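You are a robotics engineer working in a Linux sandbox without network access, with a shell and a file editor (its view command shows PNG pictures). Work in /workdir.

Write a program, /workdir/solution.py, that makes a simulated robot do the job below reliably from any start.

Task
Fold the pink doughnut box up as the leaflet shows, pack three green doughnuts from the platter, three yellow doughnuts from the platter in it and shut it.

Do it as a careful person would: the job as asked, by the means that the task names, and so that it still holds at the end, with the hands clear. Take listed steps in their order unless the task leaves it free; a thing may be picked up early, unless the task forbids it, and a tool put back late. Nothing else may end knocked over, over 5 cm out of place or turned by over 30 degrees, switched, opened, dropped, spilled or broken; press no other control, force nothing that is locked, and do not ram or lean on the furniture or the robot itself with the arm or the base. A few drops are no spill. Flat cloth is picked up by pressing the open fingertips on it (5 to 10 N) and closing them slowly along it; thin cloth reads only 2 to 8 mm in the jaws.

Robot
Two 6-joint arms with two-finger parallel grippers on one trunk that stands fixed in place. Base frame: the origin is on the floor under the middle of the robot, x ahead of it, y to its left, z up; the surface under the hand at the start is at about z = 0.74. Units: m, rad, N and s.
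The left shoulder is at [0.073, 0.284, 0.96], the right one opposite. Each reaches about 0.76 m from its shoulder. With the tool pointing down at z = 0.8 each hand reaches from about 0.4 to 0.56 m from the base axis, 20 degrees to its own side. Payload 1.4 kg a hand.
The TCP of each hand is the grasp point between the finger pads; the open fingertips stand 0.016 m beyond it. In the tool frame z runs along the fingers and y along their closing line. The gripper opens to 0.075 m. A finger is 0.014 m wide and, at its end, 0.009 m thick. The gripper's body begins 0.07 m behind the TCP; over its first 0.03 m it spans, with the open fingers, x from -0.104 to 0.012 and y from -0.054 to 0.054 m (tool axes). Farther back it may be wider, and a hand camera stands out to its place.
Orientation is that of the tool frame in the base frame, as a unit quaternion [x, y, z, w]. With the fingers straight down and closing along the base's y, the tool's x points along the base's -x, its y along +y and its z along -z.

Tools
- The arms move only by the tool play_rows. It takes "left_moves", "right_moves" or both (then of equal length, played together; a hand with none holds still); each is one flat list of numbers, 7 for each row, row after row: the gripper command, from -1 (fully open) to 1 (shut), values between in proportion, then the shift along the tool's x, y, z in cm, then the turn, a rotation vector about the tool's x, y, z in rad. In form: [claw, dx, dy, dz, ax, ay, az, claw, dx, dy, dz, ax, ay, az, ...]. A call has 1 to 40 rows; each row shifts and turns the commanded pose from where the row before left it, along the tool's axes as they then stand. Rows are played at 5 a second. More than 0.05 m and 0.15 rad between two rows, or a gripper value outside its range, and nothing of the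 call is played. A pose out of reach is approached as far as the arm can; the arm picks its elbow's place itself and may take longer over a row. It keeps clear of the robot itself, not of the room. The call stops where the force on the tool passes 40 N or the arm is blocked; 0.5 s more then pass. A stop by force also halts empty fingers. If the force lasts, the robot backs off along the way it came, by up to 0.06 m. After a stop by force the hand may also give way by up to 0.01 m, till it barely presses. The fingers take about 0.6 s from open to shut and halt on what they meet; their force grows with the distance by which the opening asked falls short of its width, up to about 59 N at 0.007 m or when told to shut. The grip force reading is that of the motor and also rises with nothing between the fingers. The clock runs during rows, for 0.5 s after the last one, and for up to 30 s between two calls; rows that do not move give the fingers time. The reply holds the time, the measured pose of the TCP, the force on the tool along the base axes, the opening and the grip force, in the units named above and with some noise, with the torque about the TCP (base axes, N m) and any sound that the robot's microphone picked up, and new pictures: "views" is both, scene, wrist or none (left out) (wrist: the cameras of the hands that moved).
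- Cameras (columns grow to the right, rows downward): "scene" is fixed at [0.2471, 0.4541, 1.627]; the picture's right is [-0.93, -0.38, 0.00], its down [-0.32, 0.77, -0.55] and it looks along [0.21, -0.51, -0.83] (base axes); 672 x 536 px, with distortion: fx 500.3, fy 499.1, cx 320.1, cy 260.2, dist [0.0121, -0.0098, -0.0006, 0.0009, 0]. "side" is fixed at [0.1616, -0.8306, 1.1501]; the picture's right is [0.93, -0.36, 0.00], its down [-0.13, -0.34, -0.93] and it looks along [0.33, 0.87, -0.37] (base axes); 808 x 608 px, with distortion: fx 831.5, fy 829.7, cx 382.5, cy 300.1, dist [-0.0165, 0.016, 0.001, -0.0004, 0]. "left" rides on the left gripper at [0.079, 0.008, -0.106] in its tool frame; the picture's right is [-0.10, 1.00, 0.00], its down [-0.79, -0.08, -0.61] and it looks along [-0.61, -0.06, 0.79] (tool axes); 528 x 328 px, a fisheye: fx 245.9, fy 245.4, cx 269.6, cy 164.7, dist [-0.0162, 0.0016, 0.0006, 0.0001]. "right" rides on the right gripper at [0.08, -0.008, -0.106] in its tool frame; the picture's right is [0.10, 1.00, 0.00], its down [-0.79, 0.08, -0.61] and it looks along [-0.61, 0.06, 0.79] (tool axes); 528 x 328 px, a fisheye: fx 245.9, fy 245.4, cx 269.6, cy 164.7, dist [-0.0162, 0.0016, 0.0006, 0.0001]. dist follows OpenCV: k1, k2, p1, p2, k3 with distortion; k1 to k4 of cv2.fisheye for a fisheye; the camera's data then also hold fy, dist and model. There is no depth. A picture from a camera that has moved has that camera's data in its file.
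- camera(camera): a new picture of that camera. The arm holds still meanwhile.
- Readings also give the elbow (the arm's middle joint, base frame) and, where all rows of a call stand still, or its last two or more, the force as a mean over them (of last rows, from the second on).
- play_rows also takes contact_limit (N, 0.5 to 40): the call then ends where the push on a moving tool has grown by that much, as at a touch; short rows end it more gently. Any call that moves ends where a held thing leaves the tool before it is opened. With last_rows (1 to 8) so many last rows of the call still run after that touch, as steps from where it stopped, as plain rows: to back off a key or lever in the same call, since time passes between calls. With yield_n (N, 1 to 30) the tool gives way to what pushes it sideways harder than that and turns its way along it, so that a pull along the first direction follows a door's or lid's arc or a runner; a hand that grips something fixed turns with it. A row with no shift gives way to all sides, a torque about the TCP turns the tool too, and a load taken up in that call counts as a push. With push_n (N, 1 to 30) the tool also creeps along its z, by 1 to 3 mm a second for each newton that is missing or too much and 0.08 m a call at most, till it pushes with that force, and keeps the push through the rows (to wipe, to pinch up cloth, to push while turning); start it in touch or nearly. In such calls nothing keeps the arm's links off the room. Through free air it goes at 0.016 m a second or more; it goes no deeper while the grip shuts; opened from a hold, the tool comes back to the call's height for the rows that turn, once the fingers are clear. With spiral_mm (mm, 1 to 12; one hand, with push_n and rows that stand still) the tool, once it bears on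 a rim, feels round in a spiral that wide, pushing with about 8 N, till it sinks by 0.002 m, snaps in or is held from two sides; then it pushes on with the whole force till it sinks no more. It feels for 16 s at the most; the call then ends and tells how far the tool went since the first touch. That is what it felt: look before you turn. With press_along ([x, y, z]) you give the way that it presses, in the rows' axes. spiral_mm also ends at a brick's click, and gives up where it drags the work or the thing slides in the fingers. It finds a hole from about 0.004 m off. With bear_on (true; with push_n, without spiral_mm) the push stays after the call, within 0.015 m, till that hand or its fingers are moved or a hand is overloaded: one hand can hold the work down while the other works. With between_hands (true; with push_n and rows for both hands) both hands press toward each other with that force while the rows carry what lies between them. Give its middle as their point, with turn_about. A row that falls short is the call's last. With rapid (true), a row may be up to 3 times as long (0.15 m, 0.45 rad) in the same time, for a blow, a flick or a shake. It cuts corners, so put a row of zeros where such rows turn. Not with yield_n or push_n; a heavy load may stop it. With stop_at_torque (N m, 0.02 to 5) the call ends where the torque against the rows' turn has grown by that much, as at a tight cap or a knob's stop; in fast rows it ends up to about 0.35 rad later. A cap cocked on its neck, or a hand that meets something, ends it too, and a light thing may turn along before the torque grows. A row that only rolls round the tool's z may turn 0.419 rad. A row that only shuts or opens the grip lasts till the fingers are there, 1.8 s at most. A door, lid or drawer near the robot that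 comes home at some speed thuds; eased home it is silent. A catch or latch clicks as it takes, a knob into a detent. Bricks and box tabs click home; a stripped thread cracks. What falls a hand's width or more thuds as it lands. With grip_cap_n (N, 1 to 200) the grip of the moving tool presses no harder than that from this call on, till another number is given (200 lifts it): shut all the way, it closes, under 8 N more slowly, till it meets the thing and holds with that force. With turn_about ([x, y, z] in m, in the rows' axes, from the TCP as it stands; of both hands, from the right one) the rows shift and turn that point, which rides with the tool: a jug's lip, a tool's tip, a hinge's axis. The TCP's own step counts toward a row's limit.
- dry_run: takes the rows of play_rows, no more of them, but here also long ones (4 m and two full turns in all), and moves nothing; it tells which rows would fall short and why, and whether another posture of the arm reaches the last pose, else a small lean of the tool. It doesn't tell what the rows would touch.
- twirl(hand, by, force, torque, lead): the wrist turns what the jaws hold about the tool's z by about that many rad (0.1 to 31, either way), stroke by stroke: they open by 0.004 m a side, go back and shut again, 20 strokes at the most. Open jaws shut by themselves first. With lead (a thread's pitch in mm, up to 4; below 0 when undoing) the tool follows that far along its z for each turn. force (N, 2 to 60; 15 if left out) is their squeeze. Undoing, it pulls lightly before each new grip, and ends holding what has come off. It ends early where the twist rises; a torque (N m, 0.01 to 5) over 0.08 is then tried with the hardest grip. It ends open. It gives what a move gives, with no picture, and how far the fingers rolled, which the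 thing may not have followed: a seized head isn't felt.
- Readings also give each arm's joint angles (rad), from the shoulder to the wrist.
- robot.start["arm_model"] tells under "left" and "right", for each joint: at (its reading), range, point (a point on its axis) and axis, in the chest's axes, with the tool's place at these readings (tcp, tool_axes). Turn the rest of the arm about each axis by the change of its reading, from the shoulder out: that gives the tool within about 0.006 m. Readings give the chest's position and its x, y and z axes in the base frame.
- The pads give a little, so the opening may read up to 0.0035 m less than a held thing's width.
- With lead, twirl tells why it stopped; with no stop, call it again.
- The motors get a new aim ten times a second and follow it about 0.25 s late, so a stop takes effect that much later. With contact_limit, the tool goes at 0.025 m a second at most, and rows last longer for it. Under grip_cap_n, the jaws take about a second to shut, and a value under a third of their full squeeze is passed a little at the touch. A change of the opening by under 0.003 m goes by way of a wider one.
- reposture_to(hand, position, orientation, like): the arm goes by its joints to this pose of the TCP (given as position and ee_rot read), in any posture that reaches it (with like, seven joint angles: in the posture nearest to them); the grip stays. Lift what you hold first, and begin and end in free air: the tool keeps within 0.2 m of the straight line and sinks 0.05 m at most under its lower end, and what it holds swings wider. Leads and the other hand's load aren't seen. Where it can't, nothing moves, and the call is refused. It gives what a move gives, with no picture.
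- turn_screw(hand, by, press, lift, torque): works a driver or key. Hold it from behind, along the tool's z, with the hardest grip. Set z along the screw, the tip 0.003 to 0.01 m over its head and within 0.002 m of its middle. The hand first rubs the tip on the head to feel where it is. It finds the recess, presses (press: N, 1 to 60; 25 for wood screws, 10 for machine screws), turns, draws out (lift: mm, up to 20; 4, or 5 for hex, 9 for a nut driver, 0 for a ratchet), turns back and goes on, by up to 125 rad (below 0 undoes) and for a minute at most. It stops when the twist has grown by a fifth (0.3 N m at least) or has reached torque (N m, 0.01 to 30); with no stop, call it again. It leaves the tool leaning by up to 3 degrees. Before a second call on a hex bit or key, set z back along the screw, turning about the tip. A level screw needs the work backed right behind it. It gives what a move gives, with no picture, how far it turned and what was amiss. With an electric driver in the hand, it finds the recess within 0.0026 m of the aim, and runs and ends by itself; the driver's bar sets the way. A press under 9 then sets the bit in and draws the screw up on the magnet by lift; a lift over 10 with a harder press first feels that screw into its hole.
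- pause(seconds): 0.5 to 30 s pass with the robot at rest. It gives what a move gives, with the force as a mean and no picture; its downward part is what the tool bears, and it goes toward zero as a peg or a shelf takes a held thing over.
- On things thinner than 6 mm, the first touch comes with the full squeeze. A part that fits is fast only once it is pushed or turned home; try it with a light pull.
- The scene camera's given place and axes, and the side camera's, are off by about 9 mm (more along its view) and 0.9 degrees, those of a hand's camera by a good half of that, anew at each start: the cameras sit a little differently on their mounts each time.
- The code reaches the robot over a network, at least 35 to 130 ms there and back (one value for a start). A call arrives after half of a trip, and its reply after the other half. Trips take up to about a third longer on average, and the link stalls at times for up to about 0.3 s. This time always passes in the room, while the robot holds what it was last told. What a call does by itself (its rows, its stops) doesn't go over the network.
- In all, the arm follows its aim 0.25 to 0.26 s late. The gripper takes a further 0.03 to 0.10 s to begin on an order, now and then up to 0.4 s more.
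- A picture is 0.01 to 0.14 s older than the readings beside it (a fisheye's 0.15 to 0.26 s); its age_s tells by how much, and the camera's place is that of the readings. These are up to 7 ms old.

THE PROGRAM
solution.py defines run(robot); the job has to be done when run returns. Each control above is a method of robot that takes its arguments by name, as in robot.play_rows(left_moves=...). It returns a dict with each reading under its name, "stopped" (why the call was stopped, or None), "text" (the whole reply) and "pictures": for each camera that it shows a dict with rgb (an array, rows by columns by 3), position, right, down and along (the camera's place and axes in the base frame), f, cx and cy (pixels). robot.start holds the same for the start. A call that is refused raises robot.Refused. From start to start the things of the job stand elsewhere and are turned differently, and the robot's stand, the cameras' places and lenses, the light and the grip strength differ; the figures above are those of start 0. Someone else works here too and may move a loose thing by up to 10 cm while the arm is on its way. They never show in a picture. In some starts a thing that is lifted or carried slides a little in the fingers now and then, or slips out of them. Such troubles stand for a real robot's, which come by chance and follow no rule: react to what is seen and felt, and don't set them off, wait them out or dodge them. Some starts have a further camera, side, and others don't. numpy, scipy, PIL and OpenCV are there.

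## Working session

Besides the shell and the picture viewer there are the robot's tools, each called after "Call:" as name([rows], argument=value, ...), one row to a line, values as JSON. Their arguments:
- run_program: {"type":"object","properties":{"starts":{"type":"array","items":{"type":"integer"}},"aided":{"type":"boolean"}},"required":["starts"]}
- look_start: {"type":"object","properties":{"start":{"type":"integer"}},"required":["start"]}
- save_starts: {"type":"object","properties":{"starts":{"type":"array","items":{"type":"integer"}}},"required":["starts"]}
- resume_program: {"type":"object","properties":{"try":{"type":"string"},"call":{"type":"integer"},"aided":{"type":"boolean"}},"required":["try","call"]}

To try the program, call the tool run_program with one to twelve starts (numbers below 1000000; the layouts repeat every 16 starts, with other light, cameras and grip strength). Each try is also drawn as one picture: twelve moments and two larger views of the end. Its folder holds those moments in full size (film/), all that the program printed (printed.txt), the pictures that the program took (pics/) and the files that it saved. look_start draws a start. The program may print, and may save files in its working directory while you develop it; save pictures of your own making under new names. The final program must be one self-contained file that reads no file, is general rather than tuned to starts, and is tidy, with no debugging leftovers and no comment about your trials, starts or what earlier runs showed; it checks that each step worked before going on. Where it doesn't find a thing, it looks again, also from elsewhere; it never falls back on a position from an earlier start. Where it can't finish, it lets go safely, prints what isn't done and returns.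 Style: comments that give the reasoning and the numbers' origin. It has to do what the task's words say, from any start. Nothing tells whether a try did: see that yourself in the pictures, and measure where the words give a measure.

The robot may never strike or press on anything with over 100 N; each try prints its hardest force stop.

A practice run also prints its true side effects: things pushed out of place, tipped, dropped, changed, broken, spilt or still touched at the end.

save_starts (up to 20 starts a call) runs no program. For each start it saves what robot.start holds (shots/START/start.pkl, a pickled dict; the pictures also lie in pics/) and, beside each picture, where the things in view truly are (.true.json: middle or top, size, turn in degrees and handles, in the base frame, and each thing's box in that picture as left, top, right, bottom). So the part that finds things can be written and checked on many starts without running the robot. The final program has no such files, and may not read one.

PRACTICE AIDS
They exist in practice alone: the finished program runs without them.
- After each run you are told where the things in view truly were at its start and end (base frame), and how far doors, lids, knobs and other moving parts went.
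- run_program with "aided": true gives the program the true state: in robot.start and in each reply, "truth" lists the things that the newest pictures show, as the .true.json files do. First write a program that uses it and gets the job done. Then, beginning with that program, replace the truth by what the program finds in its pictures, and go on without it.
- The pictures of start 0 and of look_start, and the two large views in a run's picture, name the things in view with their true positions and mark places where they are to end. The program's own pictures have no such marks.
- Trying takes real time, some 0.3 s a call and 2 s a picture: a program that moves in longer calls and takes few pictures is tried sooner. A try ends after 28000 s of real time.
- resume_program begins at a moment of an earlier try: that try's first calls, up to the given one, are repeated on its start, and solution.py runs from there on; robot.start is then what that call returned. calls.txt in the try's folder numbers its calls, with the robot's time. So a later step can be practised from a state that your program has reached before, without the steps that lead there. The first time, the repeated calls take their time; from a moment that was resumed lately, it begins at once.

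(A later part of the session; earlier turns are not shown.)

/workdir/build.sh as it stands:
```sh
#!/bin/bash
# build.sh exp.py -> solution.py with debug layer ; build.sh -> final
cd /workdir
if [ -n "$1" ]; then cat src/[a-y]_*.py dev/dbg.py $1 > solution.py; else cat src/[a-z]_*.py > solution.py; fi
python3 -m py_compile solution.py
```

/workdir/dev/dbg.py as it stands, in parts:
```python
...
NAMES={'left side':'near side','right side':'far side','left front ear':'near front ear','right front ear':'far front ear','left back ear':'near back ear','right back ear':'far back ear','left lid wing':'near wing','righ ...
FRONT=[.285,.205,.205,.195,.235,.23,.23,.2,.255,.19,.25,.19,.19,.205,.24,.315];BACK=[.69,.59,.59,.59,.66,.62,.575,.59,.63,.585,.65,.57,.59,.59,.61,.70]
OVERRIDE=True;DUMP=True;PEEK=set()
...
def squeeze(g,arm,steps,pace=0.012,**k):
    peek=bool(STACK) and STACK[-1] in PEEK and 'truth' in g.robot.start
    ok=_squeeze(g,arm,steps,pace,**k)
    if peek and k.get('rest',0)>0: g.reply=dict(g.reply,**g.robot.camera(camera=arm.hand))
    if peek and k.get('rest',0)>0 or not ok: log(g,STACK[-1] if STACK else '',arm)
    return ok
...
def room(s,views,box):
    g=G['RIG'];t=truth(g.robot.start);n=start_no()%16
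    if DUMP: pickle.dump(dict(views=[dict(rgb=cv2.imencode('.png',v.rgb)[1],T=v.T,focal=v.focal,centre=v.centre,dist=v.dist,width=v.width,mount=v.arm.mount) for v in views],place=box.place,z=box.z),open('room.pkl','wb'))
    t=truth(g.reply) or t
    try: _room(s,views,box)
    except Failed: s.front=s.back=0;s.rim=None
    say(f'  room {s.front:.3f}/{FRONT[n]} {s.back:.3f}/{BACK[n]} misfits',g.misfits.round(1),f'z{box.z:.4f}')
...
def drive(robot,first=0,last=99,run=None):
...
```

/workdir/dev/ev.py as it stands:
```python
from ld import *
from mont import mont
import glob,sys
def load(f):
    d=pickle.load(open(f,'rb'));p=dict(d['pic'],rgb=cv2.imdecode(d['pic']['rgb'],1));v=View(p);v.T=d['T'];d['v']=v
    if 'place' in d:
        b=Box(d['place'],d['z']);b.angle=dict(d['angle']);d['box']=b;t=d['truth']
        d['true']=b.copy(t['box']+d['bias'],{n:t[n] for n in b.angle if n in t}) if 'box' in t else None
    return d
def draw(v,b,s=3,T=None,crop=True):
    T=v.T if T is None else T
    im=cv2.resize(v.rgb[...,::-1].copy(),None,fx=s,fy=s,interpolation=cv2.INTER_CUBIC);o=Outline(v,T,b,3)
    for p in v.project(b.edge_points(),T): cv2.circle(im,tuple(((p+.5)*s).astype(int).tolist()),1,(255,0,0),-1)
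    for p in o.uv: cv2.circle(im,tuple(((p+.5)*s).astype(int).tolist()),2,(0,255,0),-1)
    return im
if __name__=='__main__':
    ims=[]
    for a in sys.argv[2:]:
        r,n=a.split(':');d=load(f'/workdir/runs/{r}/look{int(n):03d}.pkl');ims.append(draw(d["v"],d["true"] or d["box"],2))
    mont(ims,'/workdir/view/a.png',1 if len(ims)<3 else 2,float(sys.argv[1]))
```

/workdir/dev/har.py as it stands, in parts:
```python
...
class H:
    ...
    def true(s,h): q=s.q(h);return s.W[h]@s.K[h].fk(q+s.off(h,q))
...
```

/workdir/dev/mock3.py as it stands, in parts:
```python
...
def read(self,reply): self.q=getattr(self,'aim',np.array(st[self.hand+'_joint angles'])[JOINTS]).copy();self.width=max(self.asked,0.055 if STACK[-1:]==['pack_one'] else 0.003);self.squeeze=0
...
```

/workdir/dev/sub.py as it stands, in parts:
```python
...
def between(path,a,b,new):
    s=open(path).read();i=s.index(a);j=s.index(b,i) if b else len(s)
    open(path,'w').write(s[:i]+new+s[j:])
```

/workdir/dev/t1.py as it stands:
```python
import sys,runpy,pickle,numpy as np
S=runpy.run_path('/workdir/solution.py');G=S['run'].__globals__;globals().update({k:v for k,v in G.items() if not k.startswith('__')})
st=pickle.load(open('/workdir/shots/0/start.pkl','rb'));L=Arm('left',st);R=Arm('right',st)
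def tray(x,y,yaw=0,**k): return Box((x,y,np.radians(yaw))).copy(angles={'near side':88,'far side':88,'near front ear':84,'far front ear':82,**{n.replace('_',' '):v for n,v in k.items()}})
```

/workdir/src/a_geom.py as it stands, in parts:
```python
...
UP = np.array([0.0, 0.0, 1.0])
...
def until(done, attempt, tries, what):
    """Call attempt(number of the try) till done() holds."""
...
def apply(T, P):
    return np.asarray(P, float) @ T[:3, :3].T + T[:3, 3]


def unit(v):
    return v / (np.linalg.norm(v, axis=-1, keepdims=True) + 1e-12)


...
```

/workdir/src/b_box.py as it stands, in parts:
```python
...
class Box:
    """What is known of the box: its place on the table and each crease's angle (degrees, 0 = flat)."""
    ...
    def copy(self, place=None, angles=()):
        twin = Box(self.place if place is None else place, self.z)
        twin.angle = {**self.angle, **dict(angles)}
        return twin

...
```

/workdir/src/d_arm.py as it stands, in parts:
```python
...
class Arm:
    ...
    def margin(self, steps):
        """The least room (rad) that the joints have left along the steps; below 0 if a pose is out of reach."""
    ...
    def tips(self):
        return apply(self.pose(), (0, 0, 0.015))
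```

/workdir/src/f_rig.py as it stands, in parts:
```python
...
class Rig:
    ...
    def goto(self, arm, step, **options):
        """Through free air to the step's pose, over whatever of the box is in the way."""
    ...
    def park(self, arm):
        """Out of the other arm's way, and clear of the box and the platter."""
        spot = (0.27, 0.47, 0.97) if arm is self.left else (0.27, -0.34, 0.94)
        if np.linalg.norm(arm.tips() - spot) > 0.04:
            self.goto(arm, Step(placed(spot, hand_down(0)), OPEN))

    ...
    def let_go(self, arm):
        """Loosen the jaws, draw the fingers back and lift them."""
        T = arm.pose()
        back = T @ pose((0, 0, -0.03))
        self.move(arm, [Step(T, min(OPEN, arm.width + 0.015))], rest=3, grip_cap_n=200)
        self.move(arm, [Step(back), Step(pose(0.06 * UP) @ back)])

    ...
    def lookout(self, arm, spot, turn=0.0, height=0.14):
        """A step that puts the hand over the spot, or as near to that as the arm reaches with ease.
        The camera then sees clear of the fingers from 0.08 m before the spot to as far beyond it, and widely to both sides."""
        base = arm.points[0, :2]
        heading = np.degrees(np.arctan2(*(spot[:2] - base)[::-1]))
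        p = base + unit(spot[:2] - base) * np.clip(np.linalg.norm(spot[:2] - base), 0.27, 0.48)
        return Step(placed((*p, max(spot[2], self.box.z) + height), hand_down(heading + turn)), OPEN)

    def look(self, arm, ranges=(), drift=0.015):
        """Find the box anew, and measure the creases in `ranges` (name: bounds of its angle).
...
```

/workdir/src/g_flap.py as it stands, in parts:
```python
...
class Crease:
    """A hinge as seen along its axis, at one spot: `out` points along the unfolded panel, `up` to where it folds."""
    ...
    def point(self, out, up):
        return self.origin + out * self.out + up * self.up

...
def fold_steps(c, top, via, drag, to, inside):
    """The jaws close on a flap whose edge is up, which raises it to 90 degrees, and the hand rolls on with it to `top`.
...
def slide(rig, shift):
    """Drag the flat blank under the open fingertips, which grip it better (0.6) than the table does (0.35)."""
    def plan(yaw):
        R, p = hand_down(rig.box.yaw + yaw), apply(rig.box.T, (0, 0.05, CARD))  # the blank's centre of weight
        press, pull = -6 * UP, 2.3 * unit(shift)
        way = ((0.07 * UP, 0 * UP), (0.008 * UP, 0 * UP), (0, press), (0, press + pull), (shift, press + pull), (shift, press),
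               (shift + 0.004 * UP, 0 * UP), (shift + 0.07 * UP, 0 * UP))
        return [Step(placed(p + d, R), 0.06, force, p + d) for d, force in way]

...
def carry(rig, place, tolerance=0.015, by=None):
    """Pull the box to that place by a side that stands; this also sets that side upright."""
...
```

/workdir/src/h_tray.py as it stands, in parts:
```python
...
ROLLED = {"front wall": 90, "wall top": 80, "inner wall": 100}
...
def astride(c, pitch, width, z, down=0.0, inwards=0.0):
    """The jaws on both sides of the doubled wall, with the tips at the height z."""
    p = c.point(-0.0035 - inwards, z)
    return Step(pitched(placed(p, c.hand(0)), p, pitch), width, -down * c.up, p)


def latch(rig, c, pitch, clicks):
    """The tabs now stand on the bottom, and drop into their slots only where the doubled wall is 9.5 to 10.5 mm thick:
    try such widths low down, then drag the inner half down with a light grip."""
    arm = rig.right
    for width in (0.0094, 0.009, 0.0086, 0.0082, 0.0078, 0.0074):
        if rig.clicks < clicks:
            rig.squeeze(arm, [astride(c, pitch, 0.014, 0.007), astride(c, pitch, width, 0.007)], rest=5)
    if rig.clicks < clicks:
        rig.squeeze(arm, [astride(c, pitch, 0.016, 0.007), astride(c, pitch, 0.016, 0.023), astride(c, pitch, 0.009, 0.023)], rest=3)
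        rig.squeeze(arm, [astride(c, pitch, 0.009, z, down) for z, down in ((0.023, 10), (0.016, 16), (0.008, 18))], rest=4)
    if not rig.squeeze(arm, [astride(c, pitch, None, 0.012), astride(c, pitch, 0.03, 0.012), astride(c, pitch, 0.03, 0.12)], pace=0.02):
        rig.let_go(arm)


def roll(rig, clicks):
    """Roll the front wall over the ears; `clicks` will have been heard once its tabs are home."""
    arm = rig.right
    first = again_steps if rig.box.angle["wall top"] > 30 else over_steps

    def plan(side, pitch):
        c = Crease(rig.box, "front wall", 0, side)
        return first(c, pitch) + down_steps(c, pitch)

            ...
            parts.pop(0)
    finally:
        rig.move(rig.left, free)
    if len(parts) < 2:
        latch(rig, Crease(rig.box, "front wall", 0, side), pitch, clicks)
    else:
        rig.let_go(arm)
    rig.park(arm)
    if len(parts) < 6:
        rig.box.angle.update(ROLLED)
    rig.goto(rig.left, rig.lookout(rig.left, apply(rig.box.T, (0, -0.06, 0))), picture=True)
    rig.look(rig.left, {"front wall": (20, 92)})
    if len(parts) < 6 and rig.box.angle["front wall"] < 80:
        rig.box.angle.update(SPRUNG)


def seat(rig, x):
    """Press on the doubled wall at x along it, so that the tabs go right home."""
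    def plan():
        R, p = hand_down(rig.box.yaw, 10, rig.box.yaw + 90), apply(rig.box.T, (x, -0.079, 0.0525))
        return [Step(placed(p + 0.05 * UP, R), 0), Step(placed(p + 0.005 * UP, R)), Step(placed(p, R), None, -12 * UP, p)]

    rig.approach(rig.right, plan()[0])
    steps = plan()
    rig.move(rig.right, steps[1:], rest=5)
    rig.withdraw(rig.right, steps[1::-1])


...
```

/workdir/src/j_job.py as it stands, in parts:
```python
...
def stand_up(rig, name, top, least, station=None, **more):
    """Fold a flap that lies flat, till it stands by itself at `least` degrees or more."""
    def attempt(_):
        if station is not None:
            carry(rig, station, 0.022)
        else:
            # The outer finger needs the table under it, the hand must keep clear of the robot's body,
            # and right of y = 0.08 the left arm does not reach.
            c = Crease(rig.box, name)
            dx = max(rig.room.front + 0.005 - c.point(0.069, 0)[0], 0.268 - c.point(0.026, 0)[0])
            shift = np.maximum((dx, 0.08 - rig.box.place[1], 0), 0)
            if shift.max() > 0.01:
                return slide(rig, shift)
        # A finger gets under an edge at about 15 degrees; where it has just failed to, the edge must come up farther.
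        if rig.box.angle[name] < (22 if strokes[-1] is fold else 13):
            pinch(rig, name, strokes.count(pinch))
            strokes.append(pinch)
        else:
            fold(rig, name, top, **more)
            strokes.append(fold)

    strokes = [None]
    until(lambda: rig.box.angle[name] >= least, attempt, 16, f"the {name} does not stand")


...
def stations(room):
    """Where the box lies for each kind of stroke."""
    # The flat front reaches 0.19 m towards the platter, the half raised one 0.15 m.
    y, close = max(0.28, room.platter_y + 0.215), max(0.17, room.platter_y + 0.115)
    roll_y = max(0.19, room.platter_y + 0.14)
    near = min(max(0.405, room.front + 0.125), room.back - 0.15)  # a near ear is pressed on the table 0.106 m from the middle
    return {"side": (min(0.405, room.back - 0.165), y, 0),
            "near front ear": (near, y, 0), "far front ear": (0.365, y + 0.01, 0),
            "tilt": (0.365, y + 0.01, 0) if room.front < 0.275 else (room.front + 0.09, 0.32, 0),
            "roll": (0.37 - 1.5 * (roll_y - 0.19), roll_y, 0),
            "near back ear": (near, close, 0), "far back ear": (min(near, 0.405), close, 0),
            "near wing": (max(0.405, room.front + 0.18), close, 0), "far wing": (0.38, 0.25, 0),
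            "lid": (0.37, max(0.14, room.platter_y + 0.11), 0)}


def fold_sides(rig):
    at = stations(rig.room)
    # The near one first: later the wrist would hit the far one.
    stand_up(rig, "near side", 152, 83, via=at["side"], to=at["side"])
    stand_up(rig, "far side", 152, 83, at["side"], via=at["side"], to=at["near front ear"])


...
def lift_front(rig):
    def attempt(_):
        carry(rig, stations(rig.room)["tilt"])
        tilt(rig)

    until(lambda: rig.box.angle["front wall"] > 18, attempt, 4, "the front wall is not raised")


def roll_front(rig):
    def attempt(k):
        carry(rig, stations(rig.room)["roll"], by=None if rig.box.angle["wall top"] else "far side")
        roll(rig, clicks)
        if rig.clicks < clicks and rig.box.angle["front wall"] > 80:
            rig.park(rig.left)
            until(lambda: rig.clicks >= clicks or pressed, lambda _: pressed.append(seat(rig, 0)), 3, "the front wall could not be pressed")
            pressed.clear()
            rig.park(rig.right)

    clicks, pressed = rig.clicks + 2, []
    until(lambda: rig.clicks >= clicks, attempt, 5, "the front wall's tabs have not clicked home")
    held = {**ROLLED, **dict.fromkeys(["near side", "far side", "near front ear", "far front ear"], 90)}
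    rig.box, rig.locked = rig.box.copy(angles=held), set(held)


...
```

```bash
cd /workdir && cat > /tmp/e.py <<'E'
import sys
sys.path.insert(0,'dev'); from sub import *
between('src/h_tray.py','def latch(rig','def roll(rig','''def latch(rig, c, pitch, clicks):
    """The tabs now stand on the bottom, and drop into their slots only where the doubled wall is 9.5 to 10.5 mm thick.
    So squeeze it to about that low down, then drag its inner half down with a light grip; a little tighter each round."""
    arm, strokes = rig.right, []
    for low, high in ((0.0092, 0.009), (0.0086, 0.0085), (0.008, 0.009), (0.0074, 0.008)):
        strokes += [[astride(c, pitch, 0.014, 0.007), astride(c, pitch, low, 0.007)],
                    [astride(c, pitch, 0.016, 0.007), astride(c, pitch, 0.016, 0.023), astride(c, pitch, high, 0.023)],
                    [astride(c, pitch, high, z, down) for z, down in ((0.023, 10), (0.016, 16), (0.008, 18))]]
    for stroke in strokes:
        if rig.clicks < clicks:
            rig.squeeze(arm, stroke, rest=5)
    z = max(0.012, arm.tips()[2] - rig.box.z)
    if not rig.squeeze(arm, [astride(c, pitch, None, z), astride(c, pitch, 0.03, z), astride(c, pitch, 0.03, 0.12)], pace=0.02):
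        rig.let_go(arm)


''')
sub('src/h_tray.py','''    if len(parts) < 6:
        rig.box.angle.update(ROLLED)
    rig.goto(rig.left, rig.lookout(rig.left, apply(rig.box.T, (0, -0.06, 0))), picture=True)
    rig.look(rig.left, {"front wall": (20, 92)})
    if len(parts) < 6 and rig.box.angle["front wall"] < 80:
''','''    # Once its flap is creased, the wall either stands doubled or has sprung back; its own angle tells which.
    creased = len(parts) < 6
    if creased:
        rig.box.angle.update(ROLLED)
    rig.goto(rig.left, rig.lookout(rig.left, apply(rig.box.T, (0, -0.06, 0))), picture=True)
    rig.look(rig.left, {"front wall": (20, 92)})
    if creased and rig.box.angle["front wall"] < 80:
''')
sub('src/h_tray.py','''def seat(rig, x):
    """Press on the doubled wall at x along it, so that the tabs go right home."""''','''def seat(rig):
    """Press on the doubled wall, so that the tabs go right home."""''')
sub('src/h_tray.py','apply(rig.box.T, (x, -0.079, 0.0525))','apply(rig.box.T, (0, -0.079, 0.0525))')
between('src/j_job.py','def roll_front(rig)','    held = {**ROLLED','''def roll_front(rig):
    def attempt(_):
        rig.park(rig.right)
        carry(rig, stations(rig.room)["roll"], by=None if rig.box.angle["wall top"] else "far side")
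        roll(rig, clicks)
        if rig.clicks < clicks and rig.box.angle["front wall"] > 80:
            rig.park(rig.left)
            seat(rig)

    clicks = rig.clicks + 2
    until(lambda: rig.clicks >= clicks, attempt, 5, "the front wall's tabs have not clicked home")
    rig.park(rig.right)
''')
sub('src/j_job.py','''0.268 - c.point(0.026, 0)[0])
            shift = np.maximum((dx, 0.08 - rig.box.place[1], 0), 0)
            if shift.max() > 0.01:
                return slide(rig, shift)
''','''0.265 - c.point(0.026, 0)[0])
            shift = np.maximum((dx, 0.08 - rig.box.place[1], 0), 0)
            if shift.max() > 0.01 and strokes[-3:] != [slide] * 3:
                slide(rig, shift)
                return strokes.append(slide)
''')
sub('src/j_job.py','attempt, 16, f"the {name} does not stand")','attempt, 24, f"the {name} does not stand")')
sub('src/j_job.py','''    near = min(max(0.405, room.front + 0.125), room.back - 0.15)  # a near ear is pressed on the table 0.106 m from the middle
''','''    # Work on the near side keeps clear of the robot's body from x = 0.392 on, and presses on the table 0.106 m from the middle.
    near = max(np.clip(room.back - 0.15, 0.392, 0.405), room.front + 0.125)
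    tilt_x = max(0.365, room.front + 0.118)  # the whole front wall must bear on the table, or the tray spins
''')
sub('src/j_job.py','''"tilt": (0.365, y + 0.01, 0) if room.front < 0.275 else (room.front + 0.09, 0.32, 0),''','''"tilt": (tilt_x, max(y + 0.01, 0.29 + 0.7 * (tilt_x - 0.365)), 0),''')
sub('src/j_job.py','"near wing": (max(0.405, room.front + 0.18), close, 0)','"near wing": (max(near, room.front + 0.18), close, 0)')
sub('src/j_job.py','attempt, 4, "the front wall is not raised")','attempt, 6, "the front wall is not raised")')
sub('src/g_flap.py','''        way = ((0.07 * UP, 0 * UP), (0.008 * UP, 0 * UP), (0, press), (0, press + pull), (shift, press + pull), (shift, press),
               (shift + 0.004 * UP, 0 * UP), (shift + 0.07 * UP, 0 * UP))''','''        end = 1.3 * shift + 0.008 * unit(shift)  # the tips creep over the card as well
        way = ((0.07 * UP, 0 * UP), (0.008 * UP, 0 * UP), (0, press), (0, press + pull), (end, press + pull), (end, press),
               (end + 0.004 * UP, 0 * UP), (end + 0.07 * UP, 0 * UP))''')
E
python3 /tmp/e.py && grep -E " slide " runs/08[0-3]_*/log.txt -B1 | cut -c1-110 | head -50
```

```text
runs/081_start101/log.txt-DONE 0 prepare call 16 t74 cpu22
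runs/081_start101/log.txt:  16 slide  at[389,251,-271]
--
runs/081_start105/log.txt-DONE 0 prepare call 16 t76 cpu23
runs/081_start105/log.txt:  16 slide  at[395,182,46]
--
runs/082_start96/log.txt-DONE 0 prepare call 16 t69 cpu18
runs/082_start96/log.txt:  16 slide  at[507,55,-47]
runs/082_start96/log.txt:  19 slide  at[506,70,-50]
runs/082_start96/log.txt:  22 slide  at[506,71,-52]
--
runs/082_start96/log.txt-  25 pinch ns>1 at[505,69,-53]
runs/082_start96/log.txt:  32 slide  at[506,72,-54]
--
runs/082_start97/log.txt-DONE 0 prepare call 16 t73 cpu20
runs/082_start97/log.txt:  16 slide  at[386,256,-127]
runs/082_start97/log.txt:  19 slide  at[392,258,-125]
runs/082_start97/log.txt:  22 slide  at[395,258,-127]
--
runs/082_start97/log.txt-  25 pinch ns>11 at[390,259,-129] ns=16
runs/082_start97/log.txt:  32 slide  at[396,258,-130]
--
runs/082_start99/log.txt-DONE 0 prepare call 16 t72 cpu20
runs/082_start99/log.txt:  16 slide  at[377,111,-161]
runs/082_start99/log.txt:  19 slide  at[388,111,-163]
runs/082_start99/log.txt:  22 slide  at[393,111,-163]
--
runs/083_start100/log.txt-    look 53 0.88 off[-6,2,-4]
runs/083_start100/log.txt:  52 slide  at[385,283,-58]
--
runs/083_start102/log.txt-DONE 0 prepare call 18 t92 cpu33
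runs/083_start102/log.txt:  18 slide  at[391,336,138]
runs/083_start102/log.txt:  21 slide  at[393,336,139]
runs/083_start102/log.txt-  24 pinch ns>9 at[385,337,126] ns=10
runs/083_start102/log.txt:  31 slide  at[392,336,131]
--
runs/083_start102/log.txt-  34 pinch ns>13 at[388,337,128] ns=15
runs/083_start102/log.txt:  41 slide  at[396,336,129]
--
runs/083_start102/log.txt-  44 fold ns>79 at[382,279,-4] ns=76 nbe=-2 nfe=-2
runs/083_start102/log.txt:  49 slide  at[393,276,5]
--
runs/083_start102/log.txt-    look 93 0.58 off[-25,6,6] OVERRIDE
runs/083_start102/log.txt:  92 slide  at[386,282,-19]
--
runs/083_start103/log.txt-DONE 0 prepare call 17 t80 cpu24
runs/083_start103/log.txt:  17 slide  at[395,227,103]
--
runs/083_start103/log.txt-  27 pinch ns>15 at[391,229,102] ns=19
runs/083_start103/log.txt:  34 slide  at[396,227,102]
```

```bash
cd /workdir && python3 - <<'E'
import sys
sys.path.insert(0,'dev'); from sub import *
sub('src/j_job.py','"lid": (0.37, max(0.14, room.platter_y + 0.11), 0)}','"lid": (np.clip(room.front + 0.1, 0.37, 0.4), max(0.14, room.platter_y + 0.11), 0)}')
sub('dev/dbg.py','FRONT=[.285,.205,.205,.195,.235,.23,.23,.2,.255,.19,.25,.19,.19,.205,.24,.315];BACK=[.69,.59,.59,.59,.66,.62,.575,.59,.63,.585,.65,.57,.59,.59,.61,.70]','FRONT=[.306,.19,.198,.18,.242,.19,.178,.198,.242,.19,.242,.146,.202,.194,.253,.298];BACK=[.692,.564,.584,.555,.624,.56,.564,.556,.612,.568,.64,.512,.572,.556,.616,.66]')
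E
cat > exp/x.py <<'E'
OVERRIDE=False
def run(robot): drive(robot)
E
./build.sh exp/x.py; (python3 dev/mock3.py 0 & python3 dev/mock3.py 11; wait); for n in 0 11; do grep -E "MISS|FAILED|put|DONE" /tmp/mock_start$n/log.txt | cut -c1-120; done
```

```text
FAILED 1 Failed('the far side is out of reach')
FAILED 8 Failed('a doughnut is out of reach')
DONE 0 prepare call 4 t9 cpu1
DONE 1 fold_sides call 33 t116 cpu9
DONE 2 fold_front_ears call 47 t173 cpu13
DONE 3 lift_front call 55 t204 cpu14
DONE 4 roll_front call 90 t299 cpu18
DONE 5 fold_back_ears call 115 t381 cpu23
DONE 6 crease_lid call 162 t538 cpu32
DONE 7 fold_back call 178 t601 cpu34
FAILED 8 packing the doughnuts Failed('a doughnut is out of reach') 
DONE 0 prepare call 4 t10 cpu1
FAILED 1 folding the sides up Failed('the far side is out of reach') 
```

```bash
cd /workdir && cat > /tmp/a.py <<'E'
exec(open('/workdir/dev/t1.py').read())
for x in (0.34,0.35,0.36,0.37,0.38,0.39,0.40):
    b=Box((x,0.28,0)).copy(angles={'near side':88,'far side':18})
    def plan(side):
        c=Crease(b,'far side',0,side);return fold_steps(c,152,np.eye(4),0,np.eye(4),0.08)
    print(x,[round(L.margin(plan(s)[0][2:3]+plan(s)[1][::-3][::-1]),3) for s in (1,-1)])
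import json
for n in range(16):
    th=sum([json.load(open(f'/workdir/shots/{n}/pics/000_{c}.true.json'))['things'] for c in('right','left','scene')],[])
    P=np.array(list({tuple(t['centre'][:2]) for t in th if t['name'] in('green doughnut','yellow doughnut')}))
    print(n,len(P),'x',P[:,0].min(),P[:,0].max(),'y',P[:,1].min(),P[:,1].max(),'dist',np.linalg.norm(P-R.points[0,:2],axis=1).max().round(3),sorted({t['name'] for t in th if 'box' not in t['name']}))
E
python3 /tmp/a.py
```

```text
0.34 [np.float64(-0.01), np.float64(-0.015)]
0.35 [np.float64(-0.007), np.float64(-0.012)]
0.36 [np.float64(-0.004), np.float64(-0.008)]
0.37 [np.float64(-0.001), np.float64(-0.005)]
0.38 [np.float64(0.105), np.float64(-0.001)]
0.39 [np.float64(0.148), np.float64(0.104)]
0.4 [np.float64(0.189), np.float64(0.149)]
0 6 x 0.404 0.576 y -0.371 -0.252 dist 0.516 ['green doughnut', 'platter', 'yellow doughnut']
1 6 x 0.35 0.508 y -0.08 0.004 dist 0.54 ['green doughnut', 'purple t-shirt', 'washing basket', 'yellow doughnut']
2 6 x 0.276 0.45 y -0.236 -0.092 dist 0.414 ['green doughnut', 'platter', 'yellow doughnut']
3 6 x 0.382 0.464 y -0.286 -0.128 dist 0.438 ['green doughnut', 'platter', 'yellow doughnut']
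4 6 x 0.396 0.57 y -0.324 -0.187 dist 0.512 ['green doughnut', 'platter', 'yellow doughnut']
5 6 x 0.281 0.429 y -0.21 -0.036 dist 0.431 ['green doughnut', 'platter', 'yellow doughnut']
6 6 x 0.305 0.466 y -0.135 -0.046 dist 0.474 ['green doughnut', 'purple t-shirt', 'washing basket', 'yellow doughnut']
7 6 x 0.309 0.479 y -0.166 -0.054 dist 0.469 ['green doughnut', 'platter', 'yellow doughnut']
8 6 x 0.322 0.437 y -0.141 0.03 dist 0.472 ['green doughnut', 'purple t-shirt', 'washing basket', 'yellow doughnut']
9 6 x 0.266 0.437 y -0.276 -0.158 dist 0.39 ['green doughnut', 'purple t-shirt', 'washing basket', 'yellow doughnut']
10 6 x 0.372 0.543 y -0.294 -0.176 dist 0.49 ['green doughnut', 'purple t-shirt', 'washing basket', 'yellow doughnut']
11 6 x 0.27 0.427 y -0.143 -0.064 dist 0.436 ['green doughnut', 'platter', 'yellow doughnut']
12 6 x 0.421 0.525 y -0.207 -0.04 dist 0.509 ['green doughnut', 'platter', 'yellow doughnut']
13 6 x 0.274 0.435 y -0.181 -0.093 dist 0.424 ['green doughnut', 'platter', 'yellow doughnut']
14 6 x 0.369 0.537 y -0.147 -0.039 dist 0.529 ['green doughnut', 'platter', 'yellow doughnut']
15 6 x 0.407 0.527 y -0.316 -0.144 dist 0.486 ['green doughnut', 'platter', 'yellow doughnut']
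```

```bash
cd /workdir && ls shots/11/pics/ && python3 - <<'E'
import json
for c in('right','left','scene','side'):
    try: th=json.load(open(f'/workdir/shots/11/pics/000_{c}.true.json'))['things']
    except Exception as e: continue
    for t in th:
        if 'doughnut' not in t['name']: print(c,t)
E
cat dev/r1.py | head -30; ls runs/083_start107/ | head -30
```

```text
000_left.json
000_left.png
000_left.true.json
000_right.json
000_right.png
000_right.true.json
000_scene.json
000_scene.png
000_scene.true.json
000_side.json
000_side.png
000_side.true.json
right {'name': 'platter', 'centre': [0.348, -0.103, 0.746], 'size': [0.17, 0.25, 0.012], 'yaw': 90.0, 'tilt': 0, 'foot_top_z': [0.74, 0.752], 'box': [238, 3, 387, 165]}
left {'name': 'platter', 'centre': [0.348, -0.103, 0.746], 'size': [0.17, 0.25, 0.012], 'yaw': 90.0, 'tilt': 0, 'foot_top_z': [0.74, 0.752], 'box': [68, 16, 201, 170]}
scene {'name': 'platter', 'centre': [0.348, -0.103, 0.746], 'size': [0.17, 0.25, 0.012], 'yaw': 90.0, 'tilt': 0, 'foot_top_z': [0.74, 0.752], 'box': [225, 297, 449, 457]}
side {'name': 'platter', 'centre': [0.348, -0.103, 0.746], 'size': [0.17, 0.25, 0.012], 'yaw': 90.0, 'tilt': 0, 'foot_top_z': [0.74, 0.752], 'box': [357, 359, 584, 452]}
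from ev import *
class O: pass
def rviews(r):
    d=pickle.load(open(f'/workdir/runs/{r}/room.pkl','rb'));vs=[]
    for w in d['views']:
        T=w['T'];v=View(dict(rgb=cv2.imdecode(w['rgb'],1),position=T[:3,3],right=T[:3,0],down=T[:3,1],along=T[:3,2],f=w['focal'][0],fy=w['focal'][1],cx=w['centre'][0],cy=w['centre'][1],dist=w['dist'],model='fisheye'));v.width=w['width'];v.arm=O();v.arm.mount=w['mount'];vs.append(v)
    return vs,Box(d['place'],d['z'])
if __name__=='__main__':
  ims=[]
  for r in sys.argv[1:]:
    vs,b=rviews(r);R=Room.__new__(Room);G['_room'](R,vs,b);c=0.0015
    xs,ys=np.arange(0.85,0.1,-c),np.arange(0.7,-0.2,-c);g=np.stack([*np.meshgrid(xs,ys,indexing='ij'),np.full((len(xs),len(ys)),b.z)],-1);L=[]
    for v in vs:
        uv=v.project(g).astype(np.float32);im=cv2.remap(v.rgb,uv[...,0],uv[...,1],1).astype(float)
        ok=(uv[...,1]>1)&(uv[...,1]<260)&(np.linalg.norm(uv-v.centre,axis=-1)<240)&((uv[...,1]<125)|(abs(uv[...,0]-v.centre[0])>150));im[~ok]=np.nan;L.append(im)
    im=np.nan_to_num(np.nanmedian(L,0)).astype(np.uint8)[...,::-1].copy();n=int(r.split('start')[1])%16
    for x,col in((R.front,(0,0,255)),(R.back,(0,0,255)),(FRONT[n],(0,255,0)),(BACK[n],(0,255,0))): cv2.line(im,(0,int((0.85-x)/c)),(600,int((0.85-x)/c)),col,1)
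    ims.append(im)
  mont(ims,'/workdir/view/a.png',3,1,sys.argv[1:])
calls.txt
film
film.png
log.txt
look018.pkl
look020.pkl
look021.pkl
look023.pkl
look024.pkl
look026.pkl
look027.pkl
look029.pkl
look030.pkl
look032.pkl
look033.pkl
look035.pkl
look036.pkl
look038.pkl
look039.pkl
look041.pkl
look042.pkl
look044.pkl
look045.pkl
look047.pkl
look048.pkl
look050.pkl
look051.pkl
look053.pkl
look054.pkl
look056.pkl
```

View /workdir/shots/11/pics/000_scene.png

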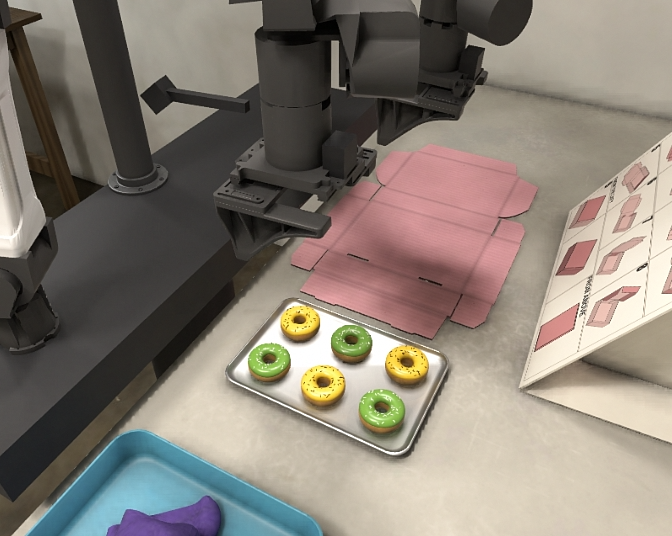

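```bash
cd /workdir && python3 - <<'E'
import sys
sys.path.insert(0,'dev'); from sub import *
sub('src/j_job.py','"lid": (np.clip(room.front + 0.1, 0.37, 0.4), max(0.14, room.platter_y + 0.11), 0)}','"lid": (0.37, max(0.14, room.platter_y + 0.11), 0)}')
sub('src/j_job.py','at["side"], via=at["side"], to=at["near front ear"])','at["side"], via=at["near front ear"], to=at["near front ear"])')
E
./build.sh exp/x.py; (python3 dev/mock3.py 0 & python3 dev/mock3.py 11; wait); for n in 0 11; do grep -E "MISS|FAILED|put|DONE 9" /tmp/mock_start$n/log.txt | cut -c1-120; done
```

```text
ALL DONE
ALL DONE
    put right [64,34,15] axes [433,250,-866] [-750,-433,-500]
    put right [-66,34,15] axes [330,88,-940] [-908,-243,-342]
    put right [64,-30,15] axes [242,242,-940] [-664,-664,-342]
    put right [-66,-30,15] axes [0,0,-1000] [-707,-707,0]
    put right [0,34,15] axes [500,0,-866] [-866,0,-500]
    put right [0,-30,15] axes [123,123,-985] [-696,-696,-174]
DONE 9 shut_lid call 257 t791 cpu35
    put right [64,34,15] axes [433,250,-866] [-750,-433,-500]
    put right [-66,34,15] axes [330,88,-940] [-908,-243,-342]
    put right [64,-30,15] axes [242,242,-940] [-664,-664,-342]
    put right [-66,-30,15] axes [0,0,-1000] [-707,-707,0]
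    put right [0,34,15] axes [500,0,-866] [-866,0,-500]
    put right [0,-30,15] axes [123,123,-985] [-696,-696,-174]
DONE 9 shut_lid call 245 t748 cpu32
```

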